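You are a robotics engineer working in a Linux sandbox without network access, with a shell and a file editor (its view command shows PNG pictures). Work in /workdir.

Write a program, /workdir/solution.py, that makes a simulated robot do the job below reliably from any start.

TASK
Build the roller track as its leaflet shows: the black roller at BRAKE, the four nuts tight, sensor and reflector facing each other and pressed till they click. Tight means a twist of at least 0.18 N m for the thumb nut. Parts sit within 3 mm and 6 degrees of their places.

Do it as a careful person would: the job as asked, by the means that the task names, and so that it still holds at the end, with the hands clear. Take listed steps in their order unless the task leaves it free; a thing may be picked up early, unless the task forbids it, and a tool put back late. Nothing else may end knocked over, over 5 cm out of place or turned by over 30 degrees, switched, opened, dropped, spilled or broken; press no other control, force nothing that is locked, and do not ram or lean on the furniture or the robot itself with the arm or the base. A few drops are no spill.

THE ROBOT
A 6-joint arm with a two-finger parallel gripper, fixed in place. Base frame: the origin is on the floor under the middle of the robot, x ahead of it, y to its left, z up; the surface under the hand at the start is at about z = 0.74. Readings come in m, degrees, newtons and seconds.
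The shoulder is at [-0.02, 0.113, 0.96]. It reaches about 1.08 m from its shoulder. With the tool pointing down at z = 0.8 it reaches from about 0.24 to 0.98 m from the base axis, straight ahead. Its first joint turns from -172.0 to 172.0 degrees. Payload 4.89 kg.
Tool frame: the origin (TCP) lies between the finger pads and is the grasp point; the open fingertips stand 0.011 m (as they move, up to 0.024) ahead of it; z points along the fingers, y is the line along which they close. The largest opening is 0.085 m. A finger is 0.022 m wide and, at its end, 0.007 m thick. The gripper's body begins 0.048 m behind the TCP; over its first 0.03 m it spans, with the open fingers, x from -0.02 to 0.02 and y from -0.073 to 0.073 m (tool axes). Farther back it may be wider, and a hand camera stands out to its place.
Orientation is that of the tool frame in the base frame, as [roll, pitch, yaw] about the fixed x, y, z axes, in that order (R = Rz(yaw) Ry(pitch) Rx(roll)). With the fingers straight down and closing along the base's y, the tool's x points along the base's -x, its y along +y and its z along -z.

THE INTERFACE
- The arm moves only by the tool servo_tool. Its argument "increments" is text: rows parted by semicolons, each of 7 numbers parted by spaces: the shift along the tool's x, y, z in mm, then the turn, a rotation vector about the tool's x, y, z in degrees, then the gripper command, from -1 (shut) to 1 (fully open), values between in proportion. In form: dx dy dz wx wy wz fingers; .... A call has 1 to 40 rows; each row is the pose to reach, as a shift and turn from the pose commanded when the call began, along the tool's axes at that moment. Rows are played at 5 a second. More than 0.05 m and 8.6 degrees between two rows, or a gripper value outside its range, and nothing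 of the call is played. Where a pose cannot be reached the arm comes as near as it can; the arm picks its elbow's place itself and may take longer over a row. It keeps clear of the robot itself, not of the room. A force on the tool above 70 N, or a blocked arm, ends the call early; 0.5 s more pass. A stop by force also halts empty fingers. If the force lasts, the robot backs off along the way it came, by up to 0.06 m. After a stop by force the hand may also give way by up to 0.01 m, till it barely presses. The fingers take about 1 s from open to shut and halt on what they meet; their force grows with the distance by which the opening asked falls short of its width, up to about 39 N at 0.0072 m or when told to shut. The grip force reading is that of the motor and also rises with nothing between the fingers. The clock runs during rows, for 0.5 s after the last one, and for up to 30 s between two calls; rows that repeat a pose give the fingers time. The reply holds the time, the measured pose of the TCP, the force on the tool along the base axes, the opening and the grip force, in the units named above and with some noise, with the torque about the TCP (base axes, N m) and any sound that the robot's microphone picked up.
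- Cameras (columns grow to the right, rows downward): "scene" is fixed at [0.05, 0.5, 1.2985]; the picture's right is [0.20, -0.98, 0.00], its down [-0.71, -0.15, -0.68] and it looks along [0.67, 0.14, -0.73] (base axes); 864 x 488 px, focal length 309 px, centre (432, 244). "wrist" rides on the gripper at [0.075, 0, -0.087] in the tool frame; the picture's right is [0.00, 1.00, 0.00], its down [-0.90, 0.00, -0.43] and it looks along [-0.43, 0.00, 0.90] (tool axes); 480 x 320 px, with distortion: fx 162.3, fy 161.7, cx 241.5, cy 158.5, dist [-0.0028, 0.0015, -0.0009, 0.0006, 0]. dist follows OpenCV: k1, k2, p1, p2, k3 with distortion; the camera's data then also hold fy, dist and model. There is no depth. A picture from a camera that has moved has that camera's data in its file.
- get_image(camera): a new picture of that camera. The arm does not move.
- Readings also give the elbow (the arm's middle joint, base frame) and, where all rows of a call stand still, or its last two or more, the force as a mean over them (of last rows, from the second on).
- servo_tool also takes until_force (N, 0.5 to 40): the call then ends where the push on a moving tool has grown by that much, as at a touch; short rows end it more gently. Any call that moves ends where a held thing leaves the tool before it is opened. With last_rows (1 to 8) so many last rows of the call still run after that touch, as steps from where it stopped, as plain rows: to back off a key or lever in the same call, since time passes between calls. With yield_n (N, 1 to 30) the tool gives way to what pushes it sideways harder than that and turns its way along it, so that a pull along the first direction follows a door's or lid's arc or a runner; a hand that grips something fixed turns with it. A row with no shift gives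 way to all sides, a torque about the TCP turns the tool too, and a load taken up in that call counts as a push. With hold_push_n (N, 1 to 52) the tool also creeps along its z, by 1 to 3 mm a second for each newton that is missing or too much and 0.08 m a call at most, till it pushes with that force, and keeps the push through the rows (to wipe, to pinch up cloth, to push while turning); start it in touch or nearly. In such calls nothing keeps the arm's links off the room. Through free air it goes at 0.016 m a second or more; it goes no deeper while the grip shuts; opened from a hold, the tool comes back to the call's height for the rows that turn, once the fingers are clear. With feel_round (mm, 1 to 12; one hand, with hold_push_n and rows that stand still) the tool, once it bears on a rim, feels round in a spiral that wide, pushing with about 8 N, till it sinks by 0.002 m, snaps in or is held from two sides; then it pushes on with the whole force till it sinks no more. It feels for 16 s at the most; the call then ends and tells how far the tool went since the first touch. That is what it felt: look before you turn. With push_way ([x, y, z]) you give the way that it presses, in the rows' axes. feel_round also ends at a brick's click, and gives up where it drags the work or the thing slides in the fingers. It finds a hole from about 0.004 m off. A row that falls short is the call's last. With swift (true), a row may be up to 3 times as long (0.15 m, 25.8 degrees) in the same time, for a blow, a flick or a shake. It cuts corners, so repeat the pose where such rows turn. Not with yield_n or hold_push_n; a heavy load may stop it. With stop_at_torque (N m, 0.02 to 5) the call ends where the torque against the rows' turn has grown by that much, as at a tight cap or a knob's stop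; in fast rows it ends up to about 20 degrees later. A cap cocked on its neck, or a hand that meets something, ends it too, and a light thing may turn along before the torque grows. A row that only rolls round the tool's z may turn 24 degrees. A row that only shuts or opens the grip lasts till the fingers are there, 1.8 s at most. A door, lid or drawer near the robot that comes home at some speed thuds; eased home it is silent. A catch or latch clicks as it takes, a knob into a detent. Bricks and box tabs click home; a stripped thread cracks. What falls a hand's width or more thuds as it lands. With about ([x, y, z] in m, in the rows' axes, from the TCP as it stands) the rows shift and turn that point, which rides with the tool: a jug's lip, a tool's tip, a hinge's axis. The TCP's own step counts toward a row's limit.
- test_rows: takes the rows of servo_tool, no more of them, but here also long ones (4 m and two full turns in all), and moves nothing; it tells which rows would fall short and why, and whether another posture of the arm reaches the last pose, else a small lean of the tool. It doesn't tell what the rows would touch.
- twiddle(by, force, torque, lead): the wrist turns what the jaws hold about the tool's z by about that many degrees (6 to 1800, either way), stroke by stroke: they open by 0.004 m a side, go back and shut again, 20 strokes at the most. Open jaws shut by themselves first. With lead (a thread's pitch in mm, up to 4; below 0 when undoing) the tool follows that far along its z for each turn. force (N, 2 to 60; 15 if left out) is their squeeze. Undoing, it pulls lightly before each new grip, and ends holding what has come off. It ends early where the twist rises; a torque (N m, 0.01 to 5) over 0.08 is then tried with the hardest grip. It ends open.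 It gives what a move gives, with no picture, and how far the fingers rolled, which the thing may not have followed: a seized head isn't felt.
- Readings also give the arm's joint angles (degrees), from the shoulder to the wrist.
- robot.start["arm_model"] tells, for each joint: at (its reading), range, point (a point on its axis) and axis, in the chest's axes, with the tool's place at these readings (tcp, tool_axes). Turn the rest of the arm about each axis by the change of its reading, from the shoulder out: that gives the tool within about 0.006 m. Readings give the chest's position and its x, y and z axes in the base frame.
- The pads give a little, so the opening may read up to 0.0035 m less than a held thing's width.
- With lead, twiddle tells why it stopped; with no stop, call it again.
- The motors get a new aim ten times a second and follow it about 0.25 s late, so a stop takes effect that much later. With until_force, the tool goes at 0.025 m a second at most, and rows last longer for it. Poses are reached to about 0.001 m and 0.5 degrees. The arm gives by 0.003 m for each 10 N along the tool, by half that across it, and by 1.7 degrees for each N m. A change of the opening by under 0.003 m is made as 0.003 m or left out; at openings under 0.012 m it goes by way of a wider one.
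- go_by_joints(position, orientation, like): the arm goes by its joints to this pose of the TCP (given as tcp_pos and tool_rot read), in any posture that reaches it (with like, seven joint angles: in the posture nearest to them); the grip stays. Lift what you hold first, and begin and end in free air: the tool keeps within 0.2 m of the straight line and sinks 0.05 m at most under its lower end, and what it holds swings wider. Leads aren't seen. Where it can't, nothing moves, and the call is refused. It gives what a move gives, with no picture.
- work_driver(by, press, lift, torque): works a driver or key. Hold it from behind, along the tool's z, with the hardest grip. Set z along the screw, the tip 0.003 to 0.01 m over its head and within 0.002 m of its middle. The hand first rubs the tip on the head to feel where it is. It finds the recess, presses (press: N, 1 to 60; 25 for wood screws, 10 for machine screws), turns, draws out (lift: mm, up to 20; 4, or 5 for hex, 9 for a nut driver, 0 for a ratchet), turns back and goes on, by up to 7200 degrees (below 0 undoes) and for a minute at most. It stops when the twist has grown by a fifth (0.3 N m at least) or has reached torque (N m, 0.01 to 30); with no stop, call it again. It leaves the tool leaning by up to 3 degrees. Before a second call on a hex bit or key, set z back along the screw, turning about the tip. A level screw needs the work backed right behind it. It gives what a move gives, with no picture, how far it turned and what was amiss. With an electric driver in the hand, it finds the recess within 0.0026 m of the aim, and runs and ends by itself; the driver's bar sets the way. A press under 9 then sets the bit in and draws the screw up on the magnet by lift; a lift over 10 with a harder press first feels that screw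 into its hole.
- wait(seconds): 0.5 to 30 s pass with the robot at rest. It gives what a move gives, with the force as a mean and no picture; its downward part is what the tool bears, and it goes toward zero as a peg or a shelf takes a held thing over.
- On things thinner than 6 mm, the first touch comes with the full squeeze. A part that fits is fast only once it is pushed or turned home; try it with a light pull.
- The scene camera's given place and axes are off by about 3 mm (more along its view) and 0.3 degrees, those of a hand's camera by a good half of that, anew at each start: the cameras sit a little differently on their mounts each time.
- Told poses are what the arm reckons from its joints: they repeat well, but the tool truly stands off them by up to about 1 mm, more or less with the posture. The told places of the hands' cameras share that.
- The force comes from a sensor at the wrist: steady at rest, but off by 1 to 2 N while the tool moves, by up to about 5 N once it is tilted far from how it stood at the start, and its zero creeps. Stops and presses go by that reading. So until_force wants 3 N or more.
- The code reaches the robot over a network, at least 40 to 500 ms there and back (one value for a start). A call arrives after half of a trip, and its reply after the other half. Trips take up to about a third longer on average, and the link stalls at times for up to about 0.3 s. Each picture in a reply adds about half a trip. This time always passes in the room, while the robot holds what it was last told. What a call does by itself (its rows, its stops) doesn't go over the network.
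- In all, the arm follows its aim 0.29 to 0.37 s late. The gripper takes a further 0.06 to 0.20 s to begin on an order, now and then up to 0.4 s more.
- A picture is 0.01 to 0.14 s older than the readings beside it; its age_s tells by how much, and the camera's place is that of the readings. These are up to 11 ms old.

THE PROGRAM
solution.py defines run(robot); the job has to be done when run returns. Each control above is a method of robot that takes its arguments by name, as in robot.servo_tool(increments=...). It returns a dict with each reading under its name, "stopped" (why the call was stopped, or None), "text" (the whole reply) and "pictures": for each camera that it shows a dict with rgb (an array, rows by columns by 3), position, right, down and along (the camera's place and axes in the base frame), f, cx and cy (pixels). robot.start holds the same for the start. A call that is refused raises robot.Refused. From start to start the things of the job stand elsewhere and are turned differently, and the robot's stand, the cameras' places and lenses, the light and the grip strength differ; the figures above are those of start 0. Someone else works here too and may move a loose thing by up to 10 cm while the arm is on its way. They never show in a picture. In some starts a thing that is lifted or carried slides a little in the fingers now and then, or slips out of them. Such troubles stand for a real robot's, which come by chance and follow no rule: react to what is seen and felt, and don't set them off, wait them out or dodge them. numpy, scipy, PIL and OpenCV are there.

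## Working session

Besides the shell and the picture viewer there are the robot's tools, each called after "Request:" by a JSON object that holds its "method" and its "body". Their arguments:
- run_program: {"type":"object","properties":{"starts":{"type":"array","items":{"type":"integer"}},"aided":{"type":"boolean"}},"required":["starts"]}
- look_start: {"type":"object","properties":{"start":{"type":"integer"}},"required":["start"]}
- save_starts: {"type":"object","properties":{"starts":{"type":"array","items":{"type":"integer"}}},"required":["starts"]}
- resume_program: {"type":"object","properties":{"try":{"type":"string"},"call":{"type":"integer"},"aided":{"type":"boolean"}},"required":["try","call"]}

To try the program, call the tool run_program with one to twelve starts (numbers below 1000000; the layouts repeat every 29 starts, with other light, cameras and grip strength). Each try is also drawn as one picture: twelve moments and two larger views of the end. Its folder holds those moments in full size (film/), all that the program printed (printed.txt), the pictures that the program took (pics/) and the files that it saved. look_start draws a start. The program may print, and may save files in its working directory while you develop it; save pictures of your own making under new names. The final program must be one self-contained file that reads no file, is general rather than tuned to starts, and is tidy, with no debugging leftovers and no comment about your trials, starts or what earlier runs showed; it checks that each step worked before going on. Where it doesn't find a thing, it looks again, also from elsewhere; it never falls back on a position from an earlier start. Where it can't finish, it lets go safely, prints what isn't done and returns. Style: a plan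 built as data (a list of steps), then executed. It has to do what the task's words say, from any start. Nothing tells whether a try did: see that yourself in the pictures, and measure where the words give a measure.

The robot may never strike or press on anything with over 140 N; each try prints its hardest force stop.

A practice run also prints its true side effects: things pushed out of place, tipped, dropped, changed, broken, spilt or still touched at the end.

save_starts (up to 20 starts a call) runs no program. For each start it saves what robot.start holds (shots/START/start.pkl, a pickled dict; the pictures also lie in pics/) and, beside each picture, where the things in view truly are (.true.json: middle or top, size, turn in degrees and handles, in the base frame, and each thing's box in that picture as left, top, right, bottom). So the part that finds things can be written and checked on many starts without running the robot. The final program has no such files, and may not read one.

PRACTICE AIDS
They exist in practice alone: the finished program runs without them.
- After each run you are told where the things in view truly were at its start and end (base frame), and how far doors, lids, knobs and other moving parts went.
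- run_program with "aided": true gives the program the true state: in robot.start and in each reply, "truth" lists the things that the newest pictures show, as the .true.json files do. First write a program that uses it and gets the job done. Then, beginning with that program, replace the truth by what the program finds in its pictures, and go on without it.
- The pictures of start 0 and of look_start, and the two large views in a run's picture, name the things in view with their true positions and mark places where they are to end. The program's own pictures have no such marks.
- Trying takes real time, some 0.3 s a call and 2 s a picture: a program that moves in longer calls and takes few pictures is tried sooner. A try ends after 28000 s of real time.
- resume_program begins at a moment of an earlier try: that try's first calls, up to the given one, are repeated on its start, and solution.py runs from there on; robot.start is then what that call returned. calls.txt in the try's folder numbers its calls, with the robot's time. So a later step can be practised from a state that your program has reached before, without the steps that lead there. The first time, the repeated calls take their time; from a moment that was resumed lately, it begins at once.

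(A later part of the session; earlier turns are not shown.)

```bash
cd /workdir; cat src/c_see.py
```

```text
# ---------------------------------------------------------------------------------------------
# Seeing
# ---------------------------------------------------------------------------------------------

MOUNT_SPREAD = (0.35, 0.35, 0.7, 0.035, 0.035, 0.035)
TABLE_COLOUR = np.array([170, 154, 125], np.float32)
GAMMA = 1.7     # blur makes bright things look larger, unless pixels are raised to this power


def colour_masks(rgb):
    """Sorts the pixels by colour, with the table top as the measure of cast and brightness."""
    logs = np.log(rgb + 8)
    warm, yellowish = logs[..., 0] - logs[..., 1], logs[..., 1] - logs[..., 2]
    tan = (warm > 0) & (warm < 0.25) & (yellowish > 0.12) & (yellowish < 0.36) & (rgb[..., 0] > 70)
    table = np.median(rgb[tan], 0) if tan.mean() > 0.02 else TABLE_COLOUR
    even = rgb * (TABLE_COLOUR / table).astype(np.float32)
    hue, saturation, value = cv2.split(cv2.cvtColor(even, cv2.COLOR_RGB2HSV))
    bare = (hue > 24) & (hue < 56) & (saturation > 0.16) & (saturation < 0.42) & (value > 55)
    around = [cv2.blur(cv2.blur(v, (41, 41)), (41, 41)) for v in (value * bare, bare.astype(np.float32))]
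    light = value / ((around[0] + 0.5) / (around[1] + 0.5 / TABLE_COLOUR[0]))
    vivid = value * saturation > 25
    neutral = (saturation < 0.15) | ((hue > 150) & (hue < 280) & (saturation < 0.36))
    return {"table": bare,
            "blue": vivid & (hue > 200) & (hue < 240) & (saturation > 0.42),
            "red": vivid & ((hue > 340) | (hue < 13)) & (saturation > 0.3),
            "orange": vivid & (hue >= 13) & (hue < 31) & (saturation > 0.42),
            "yellow": vivid & (hue > 33) & (hue < 60) & (saturation > np.interp(light, (0.5, 0.9, 1), (0.66, 0.46, 0.34))),
            "white": (saturation < 0.17) & (light > 1.08),
            "dark": ~vivid & (light < np.where(neutral, 0.8, np.interp(saturation, (0.15, 0.3), (0.75, 0.42)))),
            "grey": neutral}


class View:
    """A picture with its camera. told is the camera's pose as the robot gives it."""

    def __init__(self, picture, mount=Pose()):
        axes = np.array([picture["right"], picture["down"], picture["along"]]).T
        self.told = Pose(1000 * np.array(picture["position"]), Rotation.from_matrix(axes).as_matrix())
        self.eye = self.told * mount
        self.focal = np.array([picture["f"], picture.get("fy", picture["f"])], float)
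        self.centre = np.array([picture["cx"], picture["cy"]], float)
        self.dist = np.array(picture.get("dist", np.zeros(5)), float)
        self.rgb = cv2.GaussianBlur(picture["rgb"].astype(np.float32), (0, 0), 0.6)
        self.light = cv2.GaussianBlur((picture["rgb"].astype(np.float32) / 255) ** GAMMA, (0, 0), 0.6)
        self.colours = colour_masks(self.rgb)
        self.free = np.zeros(self.rgb.shape[:2], bool)
        self.free[3:-3, 3:-3] = True

    def project(self, points):
        q = (points - self.eye.p) @ self.eye.R
        x, y = (np.clip(q[..., i] / np.maximum(q[..., 2], 1e-3), -4, 4) for i in (0, 1))
        r = x * x + y * y
        k1, k2, p1, p2, k3 = self.dist
        m = 1 + r * (k1 + r * (k2 + r * k3))
        bent = [x * m + 2 * p1 * x * y + p2 * (r + 2 * x * x), y * m + p1 * (r + 2 * y * y) + 2 * p2 * x * y]
        return np.stack(bent, -1) * self.focal + self.centre

    def ground(self, pixels, height):
        """Where the rays through these pixels come down to this height."""
        flat = (np.asarray(pixels, float) - self.centre) / self.focal
        rays = np.c_[flat, np.ones(len(flat))] @ self.eye.R.T
        return self.eye.p + rays * ((height - self.eye.p[2]) / np.minimum(rays[:, 2:], -1e-3))

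    def at(self, mask, points):
        """The mask's values where the points appear; nought outside the picture."""
        pixels = np.rint(self.project(points)).astype(int)
        inside = np.all((pixels >= 0) & (pixels < mask.shape[::-1]), -1)
        pixels[~inside] = 0
        return mask[pixels[..., 1], pixels[..., 0]] * inside

    def cover(self, hulls, grow=0):
        """The pixels covered by the convex hulls of these sets of points."""
        mask = np.zeros(self.free.shape, np.uint8)
        for points in hulls:
            if np.any((points - self.eye.p) @ self.eye.R[:, 2] > 5):
                cv2.fillConvexPoly(mask, cv2.convexHull(np.rint(16 * self.project(points)).astype(np.int32)), 1, shift=4)
        return (cv2.dilate(mask, np.ones((2 * grow + 1,) * 2)) if grow else mask) > 0

    def outline(self, shape, pose, grow=0):
        return self.cover([pose(corners) for corners in shape.corners], grow)

    def mask_hand(self, tool, opening, grow):
        """Leaves the gripper out of the picture's free part."""
        self.free &= ~self.cover([tool(corners) for corners in hand_shape(round(opening)).corners[:5]], grow)


def match_edges(view, shape, pose, reach, others):
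    """For the model's visible edge points: the image's normals, how far along them the nearest
    edge lies, and how clear it is."""
    eye = pose.inv(view.eye.p)
    points, along = shape.edges(eye)
    keep = view.at(view.free, pose(points))
    points, along = points[keep], along[keep]
    keep = ~shape.hides(eye, points)
    points, along = pose(points[keep]), along[keep] @ pose.R.T
    for other, place in others:
        keep = ~other.hides(place.inv(view.eye.p), place.inv(points), 1.5)
        points, along = points[keep], along[keep]
    pixels = view.project(points)
    tangents = unit(view.project(points + 0.5 * along) - pixels)
    normals = tangents[:, ::-1] * [1, -1]
    pairs = cKDTree(pixels).query_pairs(2.6, output_type="ndarray")
    gaps = pixels[pairs[:, 0]] - pixels[pairs[:, 1]]
    crowded = pairs[np.abs(np.einsum("nkc,nc->nk", normals[pairs], gaps)).max(1) > 0.9]
    keep = ~np.isin(np.arange(len(points)), crowded)
    if not keep.any():
        return None
    points, pixels, tangents, normals = points[keep], pixels[keep], tangents[keep], normals[keep]
    steps = np.arange(-reach - 1, reach + 1.1, 0.5)
    lines = pixels[:, None] + steps[:, None] * normals[:, None]
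    profile = 0
    for k in (-1, 0, 1):
        spots = (lines + k * tangents[:, None]).astype(np.float32)
        profile = profile + cv2.remap(view.light, spots, None, cv2.INTER_CUBIC, borderMode=cv2.BORDER_REPLICATE) / 3
    profile *= 255 / GAMMA / (profile.mean(1, keepdims=True) + 0.004) ** (1 - 1 / GAMMA)
    slope = np.linalg.norm(profile[:, 2:] - profile[:, :-2], axis=2)
    before, here, after, steps = slope[:, :-2], slope[:, 1:-1], slope[:, 2:], steps[2:-2]
    merit = ((here >= before) & (here > after)) * np.sqrt(here) * np.exp(-(steps / reach) ** 2)
    best = np.arange(len(points)), merit.argmax(1)
    bend = np.minimum(before[best] - 2 * here[best] + after[best], -1e-6)
    offsets = steps[best[1]] + np.clip(0.25 * (before[best] - after[best]) / bend, -0.5, 0.5)
    return points, normals, offsets, np.clip((here[best] - 3) / 14, 0, 1) * (merit[best] > 0)


def fit(views, shape, pose, spread, about=None, reaches=(4, 3, 2, 2, 1.5), others=(), attached=(), mount=None,
        directions=1.6):
    """Moves the pose, about the given axes and as freely as spread allows, till the model's edges
    lie on those seen. Attached things move with it; others only hide. With mount, the camera's
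    error of mounting is fitted as well. Returns the pose, the share of the edges that agree, and
    the mount. Rare directions count more, and full agreement takes edges in so many directions."""
    about = about or Pose(pose.p)
    spread = np.r_[spread, np.zeros(6) if mount is None else MOUNT_SPREAD]
    stiffness, total, agreement = 1 / np.maximum(spread, 1e-5) ** 2, np.zeros(12), 0.0
    for reach in reaches:
        normal, pull, shares = np.diag(stiffness), -stiffness * total, []
        group = [(shape, pose)] + [(thing.kind.shape, pose * thing.pose) for thing in attached]
        hiding = group + [(thing.kind.shape, thing.pose) for thing in others]
        for view in views:
            found = [match_edges(view, *member, reach, [h for h in hiding if h is not member]) for member in group]
            if not any(found):
                continue
            points, normals, offsets, clear = map(np.concatenate, zip(*filter(None, found)))
            q = view.eye.inv(points)
            lateral = normals * view.focal / q[:, 2:]
            g = np.c_[lateral, -np.sum(lateral * q[:, :2], 1) / q[:, 2]]
            world = g @ view.eye.R.T
            jacobian = np.c_[world @ about.R, np.radians(np.cross(points - about.p, world)) @ about.R,
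                             -g, -np.radians(np.cross(q, g))]
            weights = clear / (1 + (offsets / max(0.45, 0.35 * reach)) ** 2)
            normal += jacobian.T @ (jacobian * weights[:, None])
            pull += jacobian.T @ (weights * offsets)
            rarity = np.sum(normals @ np.linalg.inv(normals.T @ normals + 3 * np.eye(2)) * normals, 1)
            shares.append(rarity @ ((np.abs(offsets) < 0.7) & (clear > 0.1)) / max(rarity.sum(), directions))
        if not shares:
            return pose, 0.0, mount
        step = np.linalg.solve(normal, pull)
        total += step
        pose, about, agreement = pose.moved(step[:6], about), about + about.R @ step[:3], np.mean(shares)
        if mount is not None:
            mount = mount * Pose.of(step[6:])
            for view in views:
                view.eye = view.told * mount
    return pose, agreement, mount


def best_fit(view, kind, guesses, spread, enough, others=(), **how):
    """Fits from one guess after the other, till one agrees well enough in edges and colour.
    The later the guess, the better it has to be."""
    best, bar = None, -1
    for i, guess in enumerate(guesses):
        pose, agreement, _ = fit([view], kind.shape, guess, spread, others=others, **how)
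        if kind.colour:
            agreement *= min(1, 0.4 + colour_share(view, kind, pose, others))
        if agreement - 0.003 * i > bar:
            best, bar = (pose, agreement), agreement - 0.003 * i + 0.04
        if best[1] > enough:
            break
    return best


def visible(view, usable, kind, pose):
    """The share of a part's edges that lies in usable pixels."""
    return view.at(usable, pose(kind.shape.edges(pose.inv(view.eye.p))[0])).mean()


def bareness(view, spot):
    """The share of a hand-sized patch round the spot that shows bare table."""
    patch = np.array([(x, y, 0) for x, y in product(range(-45, 46, 9), repeat=2)])
    return view.at(view.colours["table"] & view.free, spot + patch).mean()


def freedom(view, kind, pose):
    """How a loose part may be off. Right over a roller it shows whether it lies in its cradle or on the table."""
    eye = pose.inv(view.eye.p)
    return (30, 30, 3, 0, 0, 20) if kind in ROLLERS and abs(eye[0]) < 25 and eye[2] < 220 else ON_TABLE


def colour_share(view, kind, pose, others=()):
    """How much of the visible outline of the part's body has the part's colour."""
    body, *window = [pose(corners) for corners in kind.shape.corners[:2 if kind.faces else 1]]
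    inside = view.cover([body]) & view.free & ~view.cover(window)
    for other in others:
        inside &= ~view.outline(other.kind.shape, other.pose)
    return (inside & view.colours[kind.colour]).sum() / max(inside.sum(), 15)


def evidence(view, kind, pose):
    """How well arrow, socket, window and seam show where this pose puts them, in pixels."""
    def pixels(points, normals):
        eye = pose.inv(view.eye.p)
        facing = np.maximum(np.sum(unit(eye - points) * normals, 1) - 0.25, 0)
        shown = view.at(view.free, pose(points)) & ~kind.shape.hides(eye, points)
        return shown * facing * view.focal.prod() / np.sum((eye - points) ** 2, 1)

    red = np.array([view.at(view.rgb[..., 0], pose(SEAM[:, :3] + z * Z)) for z in (-3, -0.6, 0.6, 3)]) + 5
    total = pixels(SEAM[:, :3], SEAM[:, 3:]) @ np.clip(12 * (1 - red[1:3].min(0) / red[::3].min(0)), -1, 1)
    for points, normal, tints in kind.faces:
        weights = pixels(points, normal)
        if weights.any():
            shifts = np.array(list(product((-1, 0, 1), repeat=3)))
            seen = view.at(view.light[..., 0] - view.light[..., 2], pose(points + shifts[shifts @ normal == 0, None]))
            seen = seen / max(np.percentile(seen[:, weights > 0], 80), 0.012)
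            total -= (16 if normal[2] else 3) * np.min(np.minimum((seen - tints) ** 2, 0.6) @ weights)
    return total


def attitudes(views, thing, middle):
    """The two likeliest ways in which a part could lie at this spot of the table."""
    kind, found = thing.kind, []
    spread = (9, 9, 1, 2, 2, 9) if kind.faces else (9, 9, 0.03, 0, 0, 9)    # a block tips if it lies on its window
    yaw = heading(thing.pose.R[:, 0 if abs(thing.pose.R[2, 0]) < 0.5 else 1])
    for rest, swing in product(kind.rests, range(0, 360, 30)):
        pose = Pose(middle, turn(Z, yaw + swing)) * rest
        pose, agreement, _ = fit(views, kind.shape, pose, spread, reaches=(5, 3, 2, 2, 1.5))
        score = 60 * agreement + sum(evidence(view, kind, pose) for view in views) if kind.faces else 200 * agreement
        found.append(Thing(kind, pose, score - 20 * (rest.R[2, 2] < -0.5)))
    best, *others = sorted(found, key=lambda other: -other.score)
    same = [best.pose * symmetry for symmetry in kind.symmetries]
    return best, next(other for other in others if all(np.trace(pose.R.T @ other.pose.R) < 2.4 for pose in same))


def match_blob(view, kind, rest, blob, usable):
    """The pose, lying as rest does, whose outline best covers a blob, and how well it does."""
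    rows, columns = np.nonzero(blob)
    spots = view.ground(np.c_[columns, rows], rest.p[2])
    middle = np.r_[spots[:, :2].mean(0), 0]
    pad = 10 + int(0.3 * max(np.ptp(rows), np.ptp(columns)))
    top, left = max(rows.min() - pad, 0), max(columns.min() - pad, 0)
    window = np.s_[top:rows.max() + pad, left:columns.max() + pad]
    seen, counted = blob[window], usable[window]

    def placed(v):
        return Pose(middle + [v[0], v[1], 0], turn(Z, v[2])) * rest

    def misfit(v):
        mask, pose = np.zeros(seen.shape, np.uint8), placed(v)
        window_shows = kind.faces and pose.inv(view.eye.p)[1] > 0
        for corners, shade in zip(kind.shape.corners, (1, 0) if window_shows else (1,)):
            pixels = view.project(pose(corners)) - (left, top)
            cv2.fillConvexPoly(mask, cv2.convexHull(np.rint(16 * pixels).astype(np.int32)), shade, shift=4)
        mask = (mask > 0) & counted
        return -(mask & seen).sum() / (mask | seen).sum()

    longest = heading(np.linalg.svd(spots[:, :2] - middle[:2], full_matrices=False)[2][0])
    start = min(([0, 0, longest + a] for a in range(0, 360 if kind.faces else 180, 15)), key=misfit)
    simplex = start + np.vstack([np.zeros(3), np.diag([5, 5, 5])])
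    best = minimize(misfit, start, method="Nelder-Mead", options={"initial_simplex": simplex, "maxfev": 60})
    return placed(best.x), -best.fun


def detect(view, kind, table, hidden):
    """The parts of this kind that lie on the table, outside the hidden pixels."""
    usable = view.free & ~hidden
    mask = (view.colours[kind.colour] & usable).astype(np.uint8)
    if kind.colour == "dark":
        mask = cv2.morphologyEx(mask, cv2.MORPH_OPEN, np.ones((3, 3)))
    mask = cv2.morphologyEx(mask, cv2.MORPH_CLOSE, np.ones((3, 3)))
    blobs, labels, stats, middles = cv2.connectedComponentsWithStats(mask)
    size = np.sort(np.ptp(kind.shape.corners[0], axis=0))
    things = []
    for i in range(1, blobs):
        sight = view.ground(middles[i:i + 1], table + 15)[0] - view.eye.p
        area = stats[i, 4] * (sight @ view.eye.R[:, 2]) ** 3 / np.linalg.norm(sight) / view.focal.prod()
        if stats[i, 4] < 20 or angle(sight, -Z) > 62 or not 0.35 * size[0] * size[1] < area < 2.2 * size[1] * size[2]:
            continue
        blob = labels == i
        near, far = (cv2.dilate(blob.astype(np.uint8), np.ones((k, k))) > 0 for k in (7, 17))
        if view.colours["table"][far & ~near & usable].sum() < 0.2 * (far & ~near & usable).sum():
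            continue
        best = None
        for rest in kind.rests:
            pose, overlap = match_blob(view, kind, rest + table * Z, blob, usable)
            if overlap < 0.4:
                continue
            guesses = [pose + shift * unit(sight * (1, 1, 0)) for shift in (0, -4, -8, 4)]
            pose, agreement = best_fit(view, kind, guesses, freedom(view, kind, pose), 0.85)
            whole = max(visible(view, usable, kind, pose), 0.1)
            thing = Thing(kind, pose, (overlap + 2 * agreement) / 3 * whole ** 0.5, np.linalg.norm(sight) / whole)
            thing.dbg = (round(overlap, 2), round(agreement, 2), round(whole, 2))  #D
            if best is None or thing.score > best.score:
                best = thing
        if best is not None and best.score > (0.72 if kind.colour == "dark" else 0.55):
            things.append(best)
    return things


def frame_guess(view, table):
    """Where grey bars round two windows of bare table show, or None. The ends aren't told apart."""
    cell = 5
    middle = view.ground([view.centre], table)[0]
    grid = np.stack(np.meshgrid(*[np.arange(-950, 950, cell)] * 2, [0]), -1)[:, :, 0] + middle + 35 * Z
    plan = (view.at(view.colours["grey"] & view.free, grid).astype(np.float32)
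            - view.at(view.colours["table"] & view.free, grid))
    u, v = np.meshgrid(*[np.arange(-230, 231, cell)] * 2)
    best, found = 0.8, None
    for yaw in range(0, 180, 3):
        x, y = np.abs(np.tensordot(turn(Z, -yaw)[:2, :2], [u, v], 1))
        bars = (x < 180) & (y < 68) & ((y > 52) | (x < 11) | (x > 155))
        bare = ((x > 25) & (x < 135) & (y < 35)) | ((x < 180) & (y > 85) & (y < 110))
        scores = cv2.matchTemplate(plan, (bars / bars.sum() - bare / bare.sum()).astype(np.float32), cv2.TM_CCORR)
        row, column = np.unravel_index(scores.argmax(), scores.shape)
        if scores.max() > best:
            best, found = scores.max(), Pose(grid[row + len(u) // 2, column + len(u) // 2] - 35 * Z, turn(Z, yaw))
    frame_guess.best = best  #D
    return found
```

```bash
cd /workdir; cat src/d_arm.py src/e_bench.py src/z_debug.py; cat dev/build.py
```

```text
# ---------------------------------------------------------------------------------------------
# Moving
# ---------------------------------------------------------------------------------------------

class Arm:
    """Moves the tool along straight lines, within the range of the elbow and the wrist."""

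    WRIST, OFFSET, LINK = 242, 134, 100     # TCP to wrist centre, and on to the forearm's end
    STRETCH, ROLL = 812, 168
    TWIST = 0.27                            # N m; a nut counts as tight from 0.18 on

    def __init__(self, robot):
        self.robot, start = robot, robot.start
        self.shoulder = 1000 * np.add(start["chest position"], start["arm_model"]["point"][0])
        self.opening, self.snapped = 85.0, False
        self.note(start)

    def note(self, reply):
        self.reply, self.width = reply, 1000 * reply["grip_width"]
        self.pose = Pose(1000 * np.array(reply["tcp_pos"]),
                         Rotation.from_euler("xyz", reply["tool_rot"], degrees=True).as_matrix())
        self.snapped |= "snap" in reply["text"] or "click" in reply["text"]
        return reply["stopped"]

    def wrist(self, p, z):
        """For a TCP and its z: the first wrist joint's two ends, and the second one's axis."""
        centre = p - self.WRIST * z
        out = centre - self.shoulder
        side = turn(Z, heading(out) - np.degrees(np.arcsin(min(self.OFFSET / np.hypot(*out[:2]), 1)))) @ Y
        axis = unit(np.cross(z, side))
        return centre - self.LINK * axis - np.outer((self.OFFSET, 0), side), axis

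    def posture(self, pose):
        """How far the arm is stretched, and the last joint's angle."""
        x, z = pose.R[:, 0], pose.R[:, 2]
        ends, axis = self.wrist(pose.p, z)
        return np.linalg.norm(ends[0] - self.shoulder), np.degrees(np.arctan2(np.cross(x, axis) @ z, -axis @ x))

    def reaches(self, *poses):
        return all(220 < stretch < self.STRETCH and abs(roll) < self.ROLL for stretch, roll in map(self.posture, poses))

    def drawn_in(self, pose):
        """The pose, brought toward the shoulder as far as it takes to reach it."""
        excess = max(self.posture(pose)[0] - self.STRETCH, 0)
        return pose + 1.08 * excess * unit((self.shoulder - pose.p) * (1, 1, 0))

    def path(self, start, goal, step):
        """The poses of the rows. The last joint turns evenly, so it never passes its limits."""
        rolls = self.posture(start)[1], self.posture(goal)[1]

        def between(t):
            p, z = start.p + t * (goal.p - start.p), unit(start.R[:, 2] + t * (goal.R[:, 2] - start.R[:, 2]))
            x = turn(z, rolls[0] + t * (rolls[1] - rolls[0])) @ -self.wrist(p, z)[1]
            return self.drawn_in(Pose(p, np.c_[x, np.cross(z, x), z]))

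        rows = 1
        while True:
            poses = [between(k / rows) for k in range(1, rows)] + [goal]
            steps = np.array([(a.inv * b).six for a, b in zip([start] + poses, poses)])
            worst = np.max(np.linalg.norm(steps.reshape(-1, 2, 3), axis=2) / (step, 7.5))
            if worst <= 1:
                return poses
            rows = max(rows + 1, int(rows * worst))

    def play(self, poses, **options):
        """Plays the poses as rows; tells why they were stopped, or None."""
        for i in range(0, len(poses), 40):
            rows = [[*(self.pose.inv * pose).six, self.opening / 42.5 - 1] for pose in poses[i:i + 40]]
            text = "; ".join(" ".join(f"{value:.3f}" for value in row) for row in rows)
            if self.note(self.robot.servo_tool(increments=text, **options)):
                break
        return self.reply["stopped"]

    def through(self, *goals, step=35, **options):
        poses = []
        for start, goal in zip((self.pose,) + goals, goals):
            poses += self.path(start, goal, step)
        return self.play(poses + poses[-1:], **options)

    def move(self, *goals, **options):
        """A move on which nothing is to be met."""
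        if self.through(*goals, **options):
            raise Trouble(self.reply["stopped"])
        if np.linalg.norm(self.pose.p - goals[-1].p) > 15:
            raise Trouble("the arm didn't get where it was sent")

    def touch(self, goal, force=6, step=2):
        """Goes slowly toward the goal till the tool meets something; tells whether it did.
        The force reading wavers, so a touch has to come twice."""
        return all(self.through(goal, step=step, until_force=force) for _ in range(2))

    def fingers(self, opening):
        self.opening = float(np.clip(opening, 0, 85))
        self.play([self.pose])

    def feel_round(self):
        """Spirals round under a light push downward, till the held part sinks in."""
        self.play([self.pose] * 5, hold_push_n=12, feel_round=3, push_way=(-self.pose.R[2]).tolist())

    def twiddle(self, degrees):
        """Screws the nut between the fingers down; tells why it stopped, or None."""
        stopped = self.note(self.robot.twiddle(by=degrees, force=15, torque=self.TWIST, lead=1))
        self.opening = self.width
        return stopped


# ---------------------------------------------------------------------------------------------
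# What stands where
# ---------------------------------------------------------------------------------------------

class Bench:
    """The frame, the parts on and round it, and the part in the hand, as last seen."""

    def __init__(self, arm):
        self.arm, self.mount, self.table = arm, Pose(), TABLE_HEIGHT
        self.camera = arm.pose.inv * View(arm.robot.start["pictures"]["wrist"]).told
        self.frame = None
        self.front = None       # the frame's first pose, with its y pointing away from the robot
        self.loose, self.fixtures = [], []
        self.mounted = {}       # seat: pose in the frame's axes
        self.held = None        # its pose is in the tool's axes
        self.grasp = None       # how it was meant to be held

    def picture(self):
        view = View(self.arm.robot.get_image(camera="wrist")["pictures"]["wrist"], self.mount)
        view.tool = view.told * self.camera.inv
        view.mask_hand(view.tool, self.arm.width, 7 if self.front is None else 3)
        return view

    def facing(self, target, azimuth, distance, tilt=0):
        """The tool's pose that has the target in the middle of the picture."""
        R = down(azimuth) @ turn(Y, tilt)
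        return Pose(target - R @ self.camera(distance * Z), R)

    def toward_robot(self):
        return heading(-self.front.R[:, 1])

    def on_frame(self, but=None):
        return [Thing(seat.kind, self.frame * pose) for seat, pose in self.mounted.items() if seat is not but]

    def in_hand(self, view):
        return [Thing(self.held.kind, view.tool * self.held.pose)] if self.held else []

    def cradle_under(self, thing):
        return [other for other in self.fixtures
                if other.kind is CRADLE and np.linalg.norm(other.pose.p - thing.pose.p) < 25]

    def obstacles(self, but=None):
        left_out = [but, *self.cradle_under(but)] if but else []
        things = [Thing(TRACK, self.frame)] + self.on_frame() + self.loose + self.fixtures
        return [thing for thing in things if thing not in left_out]

    def clearance(self, tool, opening, obstacles):
        """How near the hand and the wrist come to an obstacle; the fingertips may all but touch the table."""
        hand, joint = hand_shape(round(opening)), self.arm.wrist(tool.p, tool.R[:, 2])[0]
        if tool(hand.skeleton)[:, 2].min() < self.table + 1.8:
            return 0.0
        least = joint[:, 2].min() - self.table - 65
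        for thing in obstacles:
            shape = thing.kind.shape
            least = min(least, shape.gap(thing.pose, hand, tool), shape.distance(thing.pose.inv(joint)) - 65)
        return least

    def measure_frame(self, view):
        """Follows the frame, which can slide; tells whether it was found."""
        close_fitting = [Thing(seat.kind, pose) for seat, pose in self.mounted.items() if seat.kind not in ROLLERS]
        others = [thing for thing in self.on_frame() if thing.kind in ROLLERS] + self.in_hand(view)
        guesses = [self.frame * Pose((x, y, 0)) for x, y in product((0, -4, 4), repeat=2)]
        pose, agreement = best_fit(view, TRACK, guesses, (5, 5, 0.1, 0.02, 0.02, 0.5), 0.7,
                                   others=others, attached=close_fitting)
        if agreement > 0.52:
            self.frame = Pose([*pose.p[:2], self.table], turn(Z, heading(pose.R[:, 0])))
        self.agreement = agreement  #D
        return agreement > 0.52

    def shows(self, view, seat, place):
        """Whether the picture has the seat's part at this place in the frame's axes."""
        kind, place = seat.kind, self.frame * place
        others = [Thing(TRACK, self.frame)] + self.on_frame(but=seat)
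        pose, agreement, _ = fit([view], kind.shape, place, (2, 2, 2, 1, 1, 1), place, others=others)
        off = np.abs(((place + -Z).inv * pose).six)     # it can sit too high, but not too low
        log("  shows", round(agreement, 2), round(colour_share(view, kind, pose), 2), fmt((place.inv * pose).six))  #D
        return agreement > 0.5 and colour_share(view, kind, pose) > 0.5 and np.all(off < (3, 3, 3.5, 4, 4, 4))

    def measure_held(self, view):
        """Measures how the part sits in the fingers, where it can slide and tip; tells whether it was found."""
        kind, pads = self.held.kind, view.tool * Pose(15 * Z)
        slips = sorted(product(range(-25, 26, 5), (0, -9, 9, -18, 18) if kind.play[4] else (0,)),
                       key=lambda slip: abs(slip[0]) + abs(slip[1]) / 2)
        guesses = [(view.tool * self.grasp.tool.inv).moved((x, 0, 0, 0, tip, 0), pads) for x, tip in slips]
        # Of a part held aslant for turning over, only the cross edges show.
        clarity, directions = (kind.clarity, 1.6) if self.grasp in kind.grasps else (0.75 * kind.clarity, 0.9)
        pose, agreement = best_fit(view, kind, guesses, kind.play, clarity, about=pads, directions=directions)
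        self.held.pose = view.tool.inv * pose
        self.share, self.fitted = colour_share(view, kind, pose), agreement  #D
        if kind.faces and self.grasp in kind.grasps:
            meant, *flipped = [evidence(view, kind, pose * Pose(R=turn(axis, 180))) for axis in (0 * Z, X, Y, Z)]
            if meant < max(flipped):
                return False
        return agreement > clarity - 0.27

    def follow(self, thing, view, covering, whole):
        """Measures a loose part anew, or forgets it if it is gone. A distant view counts for less."""
        kind, distance = thing.kind, np.linalg.norm(thing.pose.p - view.eye.p)
        others = covering + [other for other in self.loose
                             if other is not thing and np.linalg.norm(other.pose.p - thing.pose.p) < 90]
        size = np.ptp(kind.shape.corners[0], axis=0)
        slides = sorted(range(-36, 37, 6), key=abs)
        guesses = [thing.pose * Pose(s * (size == size.max())) for s in slides if abs(s) < 0.13 * size.max()]
        pose, agreement = best_fit(view, kind, guesses, freedom(view, kind, thing.pose), 0.9, others)
        near = distance < 220 or distance / whole < 1.3 * thing.seen_from
        if colour_share(view, kind, pose, others) < 0.25 or (near and agreement < 0.45):
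            self.loose.remove(thing)
        elif near:
            thing.pose, thing.seen_from, thing.score = pose, distance / whole, agreement

    def observe(self):
        """Takes a picture and brings what is known of the loose parts up to date."""
        view = self.picture()
        covering = [Thing(TRACK, self.frame)] + self.on_frame() + self.in_hand(view)
        hidden = view.cover([thing.pose(c) for thing in covering for c in thing.kind.shape.corners], 2)
        for thing in list(self.loose):
            whole = visible(view, view.free & ~hidden, thing.kind, thing.pose)
            if whole > 0.5 and angle(thing.pose.p - view.eye.p, -Z) < 55:
                self.follow(thing, view, covering, whole)
        for kind in KINDS:
            hidden |= view.cover([thing.pose(c) for thing in self.loose for c in thing.kind.shape.corners], 2)
            self.loose += [thing for thing in detect(view, kind, self.table, hidden) if self.plausible(thing)]
        return view

    def plausible(self, thing):
        """Whether a find lies at arm's length, before the leaflet, and where nothing else does."""
        x, y, _ = self.front.inv(thing.pose.p)
        return (np.hypot(*(thing.pose.p - self.arm.shoulder)[:2]) < 1150 and y < (130 if abs(x) < 215 else 260)
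                and all(np.linalg.norm(thing.pose.p - other.pose.p) > 14 for other in self.loose))




# ---- debug ----
import time, pickle, traceback, functools
np.set_printoptions(precision=2, suppress=True, linewidth=200)
LOG = open("log.txt", "a", buffering=1)
DBG = dict(calls=0, view=None, depth=0)
def log(*a): print(*a, file=LOG)
def fmt(v): return "[" + " ".join(f"{x:.2f}" for x in np.ravel(v)) + "]"
class Spy:
    def __init__(s, r): s.r = r; s.start = r.start; s.Refused = r.Refused
    def __getattr__(s, n):
        def call(**k):
            DBG["calls"] += 1
            d = getattr(s.r, n)(**k)
            if n != "get_image":
                b = DBG["b"].bench; F = b.frame or Pose()
                extra = [l for l in d["text"].split("\n") if l.split(":")[0] not in ("clock", "tcp_pos", "tool_rot", "force", "ft_torque", "grip_width", "grasp_force", "joint angles", "elbow", "chest position", "chest axes", "mean force") and not l.startswith("joints allow")]
                log(f"   #{DBG['calls']} t{d['clock']:.0f} {n[:5]}", {a: v for a, v in k.items() if a != "increments"} or "", k.get("increments", "").count(";") + 1, "p", fmt(F.inv(1000 * np.array(d["tcp_pos"]))), "F", np.round(F.R.T @ d["force"], 1), "w", round(1000 * d["grip_width"], 1), "|".join(extra).replace("the force on the tool changed by as much as was asked; the commanded pose now lies on the row's line, as far along as the tool got","touch"))
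                DBG["t"] = d["clock"]
            else: DBG["truth"] = d.get("truth"); DBG["pic"] = d["pictures"]["wrist"]
            return d
        return call
def flush_view():
    v = DBG["view"]
    if v is None: return
    DBG["view"] = None; b = DBG["b"].bench
    th = ([Thing(TRACK, b.frame)] + b.on_frame() if b.frame else []) + b.loose + b.in_hand(v)
    pickle.dump(dict(pic=v.pic, truth=v.truth, mount=b.mount.six, table=b.table, tool=v.tool.six, width=v.width, held=b.held is not None, things=[(t.kind.name, t.pose.six) for t in th]), open(f"v{v.n:03d}.pkl", "wb"))
def wrapm(cls, name, after=None, before=None):
    f = getattr(cls, name)
    @functools.wraps(f)
    def g(self, *a, **k):
        if before: before(self, *a, **k)
        t = time.process_time(); r = f(self, *a, **k); DBG["dt"] = time.process_time() - t
        if after: after(self, r, *a, **k)
        return r
    setattr(cls, name, g)
def _pic(b, v): v.n = DBG["calls"]; v.width = b.arm.width; v.pic = DBG['pic']; v.truth = DBG['truth']; DBG["view"] = v; log(f"   #{v.n} picture")
wrapm(Bench, "picture", _pic, lambda b: flush_view())
wrapm(Arm, "play", None, lambda *a, **k: flush_view())
wrapm(Arm, "through", lambda s, r, *g, **k: log("        err", fmt((g[-1].inv * s.pose).six)))
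wrapm(Bench, "measure_frame", lambda b, r, v: log("  frame", round(b.agreement, 2), fmt(b.frame.six[[0, 1, 5]])))
wrapm(Bench, "measure_held", lambda b, r, v: log("  held", round(b.fitted, 2), round(b.share, 2), fmt(np.r_[b.held.pose.p - DBG["h"].p, Pose(R=b.held.pose.R @ DBG["h"].R.T).six[3:]])), lambda b, v: DBG.update(h=b.grasp.tool.inv))
def _obs(b, v):
    desc = lambda t: f"{t.kind.name}{np.round(b.front.inv(t.pose.p)).astype(int)}{t.score:.2f}{tuple(float(x) for x in getattr(t, 'dbg', ()))}"
    log(f"  observe {DBG['dt']:.1f}s", len(b.loose), "new:", *[desc(t) for t in b.loose if t not in DBG["l"]], "gone:", *[desc(t) for t in DBG["l"] if t not in b.loose])
wrapm(Bench, "observe", _obs, lambda b: DBG.update(l=list(b.loose)))
wrapm(Builder, "calibrate", lambda s, r: log(" mount", fmt(s.bench.mount.six), "table", round(s.bench.table, 2), fmt(s.bench.frame.six)))
wrapm(Builder, "route", lambda s, r, thing, *a: log(f" route {DBG['dt']:.1f}s", thing.kind.name, np.round(s.bench.front.inv(thing.pose.p)), r and [(round(angle((p * g.tool).R[:, 2], -Z)), round(s.arm.posture(p * g.tool)[1]), g.cost) for p, g in r]))
for _n in ("mount", "take", "insert", "put_down", "study", "survey", "draw_frame_near", "stations", "look_anew", "slide_clear", "check", "recover", "tighten", "press", "find_frame"):
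    wrapm(Builder, _n, None, lambda s, *a, _n=_n, **k: log(" " + _n, *[x.kind.name for x in a if isinstance(x, Seat)]))
wrapm(Builder, "__init__", lambda s, r, robot: DBG.update(b=s))
_att = attitudes
def attitudes(*a):
    r = _att(*a); log("  attitudes", [(round(t.score), np.round(t.pose.R[2]).astype(int).tolist()) for t in r[:4]]); return r
_ti = Trouble.__init__
def _tinit(s, *a): _ti(s, *a); log("!! TROUBLE", *a)
Trouble.__init__ = _tinit
HOOK = None
if HOOK: exec(HOOK)
ONLY = None
if ONLY:
    _plan = plan
    def plan(): return [s for s in _plan() if len(s) < 3 or any(o in s[0] for o in ONLY)]
_run = run
def run(robot):
    try: _run(Spy(robot))
    except Exception: log(traceback.format_exc()); print(traceback.format_exc()[-600:])
    flush_view(); log("END", DBG.get("t"), DBG["calls"], time.process_time())
import glob,sys
A=sys.argv[1:]; final=A==['final']; hook=[a[1:] for a in A if a[0]=='@']; A=[a for a in A if a[0]!='@']
s=''.join(open(f).read() for f in sorted(glob.glob('/workdir/src/[a-y]_*.py')))
if final: s=''.join(l for l in s.splitlines(True) if not l.rstrip().endswith('#D')).rstrip()+'\n'
else:
    s+=open('/workdir/src/z_debug.py').read()
    if A: s=s.replace('ONLY = None','ONLY = '+repr(A))
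    if hook: s=s.replace('HOOK = None','HOOK = '+repr(''.join(open(f'/workdir/dev/h_{h}.py').read() for h in hook)))
compile(s,'solution.py','exec'); open('/workdir/solution.py','w').write(s); print(len(s.splitlines()),'lines')
```

```bash
cd /workdir; awk '/== lay in the blue roller 4/{f=1} f{print} /can.t be got/{exit}' runs/025_start37/log.txt | cut -c1-200 | head -90; cat dev/t32.py; cat dev/t24.py; cat dev/ov.py
```

```text
== lay in the blue roller 4
 mount blue roller
 route 0.7s blue roller [377. 115.  21.] [(41, -45, 0.0), (40, -15, 0.0)]
 take
   #109 t229 servo  16 p [383.02 89.42 83.72] F [ 0.2 -1.9  0.8] w 42.3 
        err [-0.33 0.10 0.72 -0.11 -0.15 0.13]
   #110 picture
  observe 0.2s 11 new: gone:
   #111 t231 servo  4 p [381.96 104.23 65.02] F [ 0.1 -2.1  1.2] w 42.3 
        err [0.53 0.51 -0.43 -0.11 -0.05 0.11]
   #112 t234 servo {'until_force': 6} 10 p [381.54 126.58 40.12] F [ 0.2 -2.2  1. ] w 42.3 
        err [0.01 -0.48 0.02 0.06 0.32 -0.11]
   #113 t237 servo {'until_force': 6} 7 p [380.34 134.17 31.32] F [ 0.2 -2.6  2. ] w 42.3 
        err [-0.22 0.26 -0.32 -0.08 -0.16 0.05]
   #114 t238 servo  1 p [380.05 133.75 31.52] F [-1.  -2.5  3.5] w 30.0 
   #115 t241 servo  8 p [381.82 115.76 73.42] F [ 0.1 -2.1 -0.3] w 30.0 
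        err [-0.51 -0.25 0.88 -0.11 0.44 0.02]
   #116 picture
  held 0.62 0.38 [0.13 -0.19 0.98 -0.00 0.12 -0.15]
 insert blue roller
   #117 t246 servo  18 p [37.70 -9.08 89.92] F [ 0.3 -1.5  0.4] w 30.0 
        err [0.48 0.10 0.46 0.06 -0.38 -0.07]
   #118 picture
  held 0.49 0.36 [0.54 -0.18 -0.19 -0.01 0.89 -0.22]
!! TROUBLE the blue roller sits badly in the fingers
 recover
   #119 t248 servo  1 p [37.78 -9.01 90.02] F [ 0.7 -1.8  0.2] w 30.0 
   #120 t251 servo  8 p [37.71 -8.94 139.82] F [ 0.  -2.2  0. ] w 30.0 
        err [0.08 0.07 0.20 0.00 0.00 0.00]
   #121 t255 servo  16 p [381.39 133.94 64.72] F [-0.2 -2.1  0.4] w 30.0 
        err [1.24 -0.49 0.70 0.15 0.16 0.15]
   #122 t260 servo {'until_force': 4} 24 p [380.47 133.75 31.52] F [ 0.2 -2.   1.1] w 30.0 
        err [-0.00 0.19 -0.75 -0.17 -0.00 -0.21]
   #123 t262 servo  1 p [380.47 133.75 31.62] F [ 0.3 -2.3  1.7] w 41.7 
   #124 t264 servo  9 p [382.79 88.65 84.62] F [ 0.2 -2.1  1.5] w 41.7 
        err [-0.33 0.38 0.37 0.00 0.00 0.00]
   #125 t269 servo  17 p [336.51 -9.34 210.92] F [ 0.2 -0.2 -0.3] w 85.2 
        err [-0.18 -0.16 -0.01 -0.20 -0.00 0.21]
   #126 picture
  observe 0.2s 11 new: blue roller[377 115  21]0.94(0.86, 0.99, 1.0) gone:
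   #127 t273 servo  13 p [-0.75 -67.33 255.52] F [ 0.3 -0.3 -0.5] w 85.2 
        err [0.49 0.07 0.39 0.00 0.10 -0.16]
   #128 picture
  frame 0.89 [651.83 556.19 -43.90]
 mount blue roller
 check blue roller
   #129 t276 servo  7 p [37.80 -15.10 149.72] F [-0.3 -1.1  0.1] w 85.2 
        err [-0.20 -0.41 -0.48 -0.10 0.10 -0.06]
   #130 picture
  frame 0.85 [651.79 556.71 -43.89]
  shows 0.25 0.0 [-0.60 -0.81 3.17 1.21 0.00 0.12]
   #131 t280 servo  13 p [51.41 -8.57 149.12] F [-0.4 -0.5 -0.1] w 85.2 
        err [0.60 0.11 0.12 0.10 0.00 0.24]
   #132 picture
  frame 0.89 [651.88 556.86 -43.94]
  shows 0.53 0.0 [1.52 -2.35 0.41 0.41 -0.00 0.25]
 route 0.7s blue roller [377. 115.  21.] [(41, -46, 0.0), (40, -15, 0.0)]
 take
   #133 t287 servo  18 p [383.06 90.22 83.92] F [ 0.3 -2.1  1.2] w 42.0 
        err [-0.52 0.47 0.55 0.08 -0.02 -0.28]
   #134 picture
  observe 0.2s 11 new: gone:
   #135 t289 servo  4 p [382.51 106.22 66.12] F [ 0.2 -2.4  0.9] w 42.0 
        err [-0.92 -0.19 -0.53 0.08 -0.02 -0.28]
   #136 t292 servo {'until_force': 6} 10 p [381.13 127.25 39.52] F [-0.5 -2.7  0.9] w 42.0 
        err [0.41 0.00 0.38 -0.12 -0.06 0.59]
   #137 t294 servo {'until_force': 6} 7 p [380.07 134.98 31.12] F [ 0.1 -2.3  1.5] w 42.0 
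        err [-0.12 0.41 -0.17 -0.27 0.24 -0.01]
   #138 t296 servo  1 p [379.99 134.76 31.52] F [-0.  -1.8  1.1] w 30.0 
   #139 t298 servo  8 p [382.40 115.84 73.52] F [ 0.2 -2.3  0.3] w 30.0 
        err [0.10 -0.55 0.29 -0.27 0.24 -0.01]
   #140 picture
  held 0.58 0.39 [1.38 -0.17 -0.88 0.01 0.84 0.38]
 insert blue roller
   #141 t303 servo  18 p [37.57 -6.24 89.02] F [ 0.2 -2.3  0.1] w 30.0 
        err [0.00 0.25 1.13 -0.01 -0.16 0.12]
   #142 picture
  held 0.51 0.36 [0.85 -0.16 -0.39 0.01 0.75 0.23]
!! TROUBLE the blue roller sits badly in the fingers
 recover
   #143 t305 servo  1 p [37.42 -6.66 89.32] F [-0.6 -2.4  0.3] w 30.0 
   #144 t308 servo  8 p [37.64 -6.03 139.62] F [ 0.  -2.5  0. ] w 30.0 
        err [-0.67 -0.23 0.19 0.00 0.00 0.00]
   #145 t312 servo  16 p [380.76 134.40 66.12] F [ 0.  -2.1  0. ] w 30.0 
        err [0.49 -0.12 -0.58 -0.13 -0.07 -0.03]
   #146 t318 servo {'until_force': 4} 25 p [380.28 134.90 31.92] F [ 0.  -1.9  2. ] w 30.0 
        err [-0.52 0.12 -0.84 -0.13 0.03 -0.05]
   #147 t319 servo  1 p [380.07 134.98 31.22] F [-0.3 -2.2  2.9] w 41.7 
   #148 t322 servo  9 p [383.48 90.07 83.92] F [-0.6 -2.4  1.2] w 41.7 
        err [-0.00 -0.52 0.68 0.00 0.00 0.00]
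from lib import *
import types
st=pickle.load(open('/workdir/shots/8/start.pkl','rb'))
arm=Arm(types.SimpleNamespace(start=st)); print(arm.shoulder)
P=Pose((1026,397,761),turn(Z,-31))
for lean in (0,-15,-21,-27,-33,-40,-46):
    row=[]
    for spin in (0,-8,-15,-22,-30,-38):
        g=grasp((0,0,0),turn(X,lean)@-Z,X,7.5,30)
        best=None
        for a in (0,180):
          for sg in (1,-1):
            tool=P*Pose(R=turn(Z,a))*Pose(R=turn(Y,spin*sg))*g.tool
            s=max(arm.posture(t)[0] for t in (tool,tool+26*Z)); low=tool(hand_shape(42).skeleton)[:,2].min()-740
            if best is None or s<best[0]: best=(s,arm.posture(tool)[1],low)
        row.append('%4.0f r%4.0f z%4.1f'%best)
    print(lean,' | '.join(row))
# all layouts: the farthest things
for s in range(29):
    try: T=json.load(open(glob.glob(f'/workdir/shots/{s}/pics/*scene.true.json')[0]))
    except Exception as e: print(s,e); continue
    T=T if isinstance(T,list) else T.get('things',T)
    stt=pickle.load(open(f'/workdir/shots/{s}/start.pkl','rb')); a=Arm(types.SimpleNamespace(start=stt))
    R=[(round(np.hypot(*(1000*np.array(t['centre'])-a.shoulder)[:2])),t['name']) for t in T if any(k in t['name'] for k in ('blue roller','nut','stop','sensor','reflector','brake'))]
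    print(s,np.round(a.shoulder),max(R),end='; ')
# t24.py scale cols x0,y0,x1,y1 run:n ... per-point status of the last thing
from lib import *
ims=[]; sc=int(sys.argv[1]); x0,y0,x1,y1=map(int,sys.argv[3].split(','))
for a in sys.argv[4:]:
    r,n=a.split(':'); v=rv(r,int(n)); t=v.things[-1]
    p,ag,_=fit([v],t.kind.shape,t.pose,t.kind.play,v.tool*Pose(15*Z))
    pts,nor,off,clear=match_edges(v,t.kind.shape,p,1.5,[])
    im=cv2.resize(((v.rgb/255).clip(0,1)**.55*255).astype(np.uint8),None,fx=sc,fy=sc,interpolation=cv2.INTER_CUBIC)
    for q,o,c in zip(np.rint((v.project(pts)+.5)*sc-.5).astype(int),off,clear):
        cv2.circle(im,tuple(q.tolist()),1,(0,255,0) if abs(o)<.7 and c>.1 else (255,0,0) if c>.1 else (0,100,255),-1)
    im=im[y0*sc:y1*sc,x0*sc:x1*sc].copy(); cv2.putText(im,a[1:]+f' {ag:.2f}',(3,14),0,.5,(255,0,255),1); ims.append(im)
sheet(ims,int(sys.argv[2]))
from lib import *
# ov.py scale cols run:n[c|r][@x0,y0,x1,y1] ...
sc=float(sys.argv[1]); ims=[]; run=None; crop=None
for a in sys.argv[3:]:
    if '@' in a: a,c=a.split('@'); crop=[int(int(x)*sc) for x in c.split(',')] if c else None
    if ':' in a: run,a=a.split(':')
    v=rv(run,int(a.rstrip('cr')))
    im=overlay(v,sc,[] if a[-1] in 'rc' else None,classes(v) if a[-1]=='c' else None)
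    if crop: im=im[crop[1]:crop[3],crop[0]:crop[2]].copy()
    cv2.putText(im,f'{run}:{a}',(3,14),0,.5,(255,0,255),1); ims.append(im)
sheet(ims,int(sys.argv[2]))
```

```bash
cd /workdir; cat runs/025_start42/printed.txt | cut -c1-300 | head; grep -nE '!!' runs/025_start42/log.txt runs/025_start49/log.txt runs/025_start51/log.txt | cut -c1-250; tail -5 runs/025_start42/log.txt | cut -c1-250;  tail -12 runs/025_start49/log.txt | cut -c1-250
```

```text
lay in the blue roller 2: stopped in row 8: the held thing left the tool; the co
lay in the blue roller 2: stopped in row 5: the held thing left the tool; the co
runs/025_start42/log.txt:143:!! TROUBLE stopped in row 8: the held thing left the tool; the commanded pose is now the measured one
runs/025_start42/log.txt:173:!! TROUBLE stopped in row 5: the held thing left the tool; the commanded pose is now the measured one
runs/025_start49/log.txt:968:!! TROUBLE stopped in row 3: the held thing left the tool; the commanded pose is now the measured one
runs/025_start51/log.txt:617:!! TROUBLE the fingers missed the thumb nut
  observe 0.3s 10 new: gone:
   #159 t383 servo  4 p [-457.66 3.06 80.94] F [-0.4 -0.6  0.5] w 42.3 
        err [0.33 0.16 -0.11 0.00 -0.00 -0.30]
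   #160 t388 servo {'until_force': 6} 18 p [-461.94 9.24 48.04] F [-0.4 -0.6 -0.5] w 42.3 
        err [-0.18 -0.28 -0.21 -0.00 -0.00 0.20]
   #427 t1578 servo  1 p [234.36 -150.50 27.07] F [1.9 0.8 2.4] w 22.1 
   #428 t1581 servo  8 p [252.78 -140.40 66.57] F [1.4 0.5 1.8] w 22.1 
        err [-0.05 0.57 0.80 -0.15 0.17 0.50]
   #429 picture
  held 0.91 1.0 [-0.38 0.91 0.41 0.01 -0.37 -0.24]
 put_down
   #430 t1582 servo  26 p [250.33 -147.94 152.57] F [1.4 0.3 1.7] w 0.0 stopped in row 3: the held thing left the tool; the commanded pose is now the measured one
        err [-153.69 -219.83 40.51 -0.41 84.97 51.00]
!! TROUBLE stopped in row 3: the held thing left the tool; the commanded pose is now the measured one
 recover
   #431 t1584 servo  1 p [250.32 -148.08 152.57] F [1.4 0.6 1.6] w 0.0 
   #432 t1585 servo  1 p [250.32 -148.08 152.57] F [1.4 0.6 1.8] w 6.0 
```

```bash
cd /workdir/dev; rm -f c.png; python3 t24.py 3 2 110,60,370,320 025_start37:116 025_start37:118; cp c.png c1.png; python3 ov.py 1.6 2 025_start37:110 025_start37:116c 025_start37:118r 025_start37:126; python3 t32.py | head -9
```

```text
[ 60.1   0.  960. ]
0  939 r 136 z14.8 |  918 r 137 z11.0 |  900 r 138 z 7.8 |  885 r 138 z 4.8 |  870 r 137 z 1.6 |  859 r 136 z-1.1
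-15  886 r -46 z12.2 |  866 r -46 z 8.4 |  850 r -46 z 5.2 |  836 r -47 z 2.3 |  824 r -48 z-0.6 |  816 r -51 z-3.2
-21  867 r -46 z11.3 |  848 r -46 z 7.5 |  833 r -47 z 4.4 |  821 r -48 z 1.5 |  810 r -50 z-1.4 |  802 r -53 z-3.9
-27  849 r -46 z10.5 |  832 r -46 z 6.7 |  818 r -48 z 3.6 |  807 r -49 z 0.8 |  797 r -51 z-2.1 |  791 r -54 z-4.5
-33  834 r -45 z 9.8 |  818 r -46 z 6.0 |  807 r -48 z 3.0 |  797 r -50 z 0.1 |  788 r -52 z-2.7 |  783 r -56 z-5.0
-40  820 r -44 z 9.2 |  807 r -45 z 5.4 |  796 r -47 z 2.3 |  788 r -50 z-0.4 |  781 r -53 z-3.2 |  777 r -56 z-5.5
-46  811 r -42 z 8.8 |  800 r -44 z 5.0 |  791 r -47 z 2.0 |  784 r -49 z-0.8 |  779 r -53 z-3.6 |  776 r -57 z-5.9
0 [ 60.   0. 960.] (926, 'blue roller'); 1 [ 60.  -0. 960.] (959, 'blue roller'); 2 [ 60.   0. 960.] (915, 'blue roller'); 3 [ 60.  -0. 960.] (935, 'end stop'); 4 [ 60.   0. 960.] (996, 'blue roller'); 5 [ 60.   0. 960.] (876, 'blue roller'); 6 [ 60.   0. 960.] (968, 'blue roller'); 7 [ 60.   0. 960.] (919, 'blue roller'); 8 [ 60.   0. 960.] (1044, 'blue roller'); 9 [ 60.  -0. 960.] (875, 'blue roller'); 10 [ 60.   0. 960.] (979, 'blue roller'); 11 [ 60.  -0. 960.] (877, 'blue roller'); 12 [ 60.   0. 960.] (977, 'blue roller'); 13 [ 60.  -0. 960.] (922, 'blue roller'); 14 [ 60.   0. 960.] (850, 'blue roller'); 15 [ 60.   0. 960.] (963, 'blue roller'); 16 [ 60.   0. 960.] (938, 'blue roller'); 17 [ 60.   0. 960.] (983, 'blue roller'); 18 [ 60.   0. 960.] (982, 'blue roller'); 19 [ 60.   0. 960.] (893, 'blue roller'); 20 [ 60.   0. 960.] (957, 'blue roller'); 21 [ 60.   0. 960.] (994, 'blue roller'); 22 [ 60.   0. 960.] (951, 'blue roller'); 23 [ 60.   0. 960.] (924, 'blue roller'); 24 [ 60.  -0. 960.] (887, 'blue roller'); 25 [ 60.   0. 960.] (887, 'blue roller'); 26 [ 60.   0. 960.] (924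, 'end stop'); 27 [ 60.   0. 960.] (991, 'blue roller'); 28 [ 60.   0. 960.] (958, 'blue roller'); 
```

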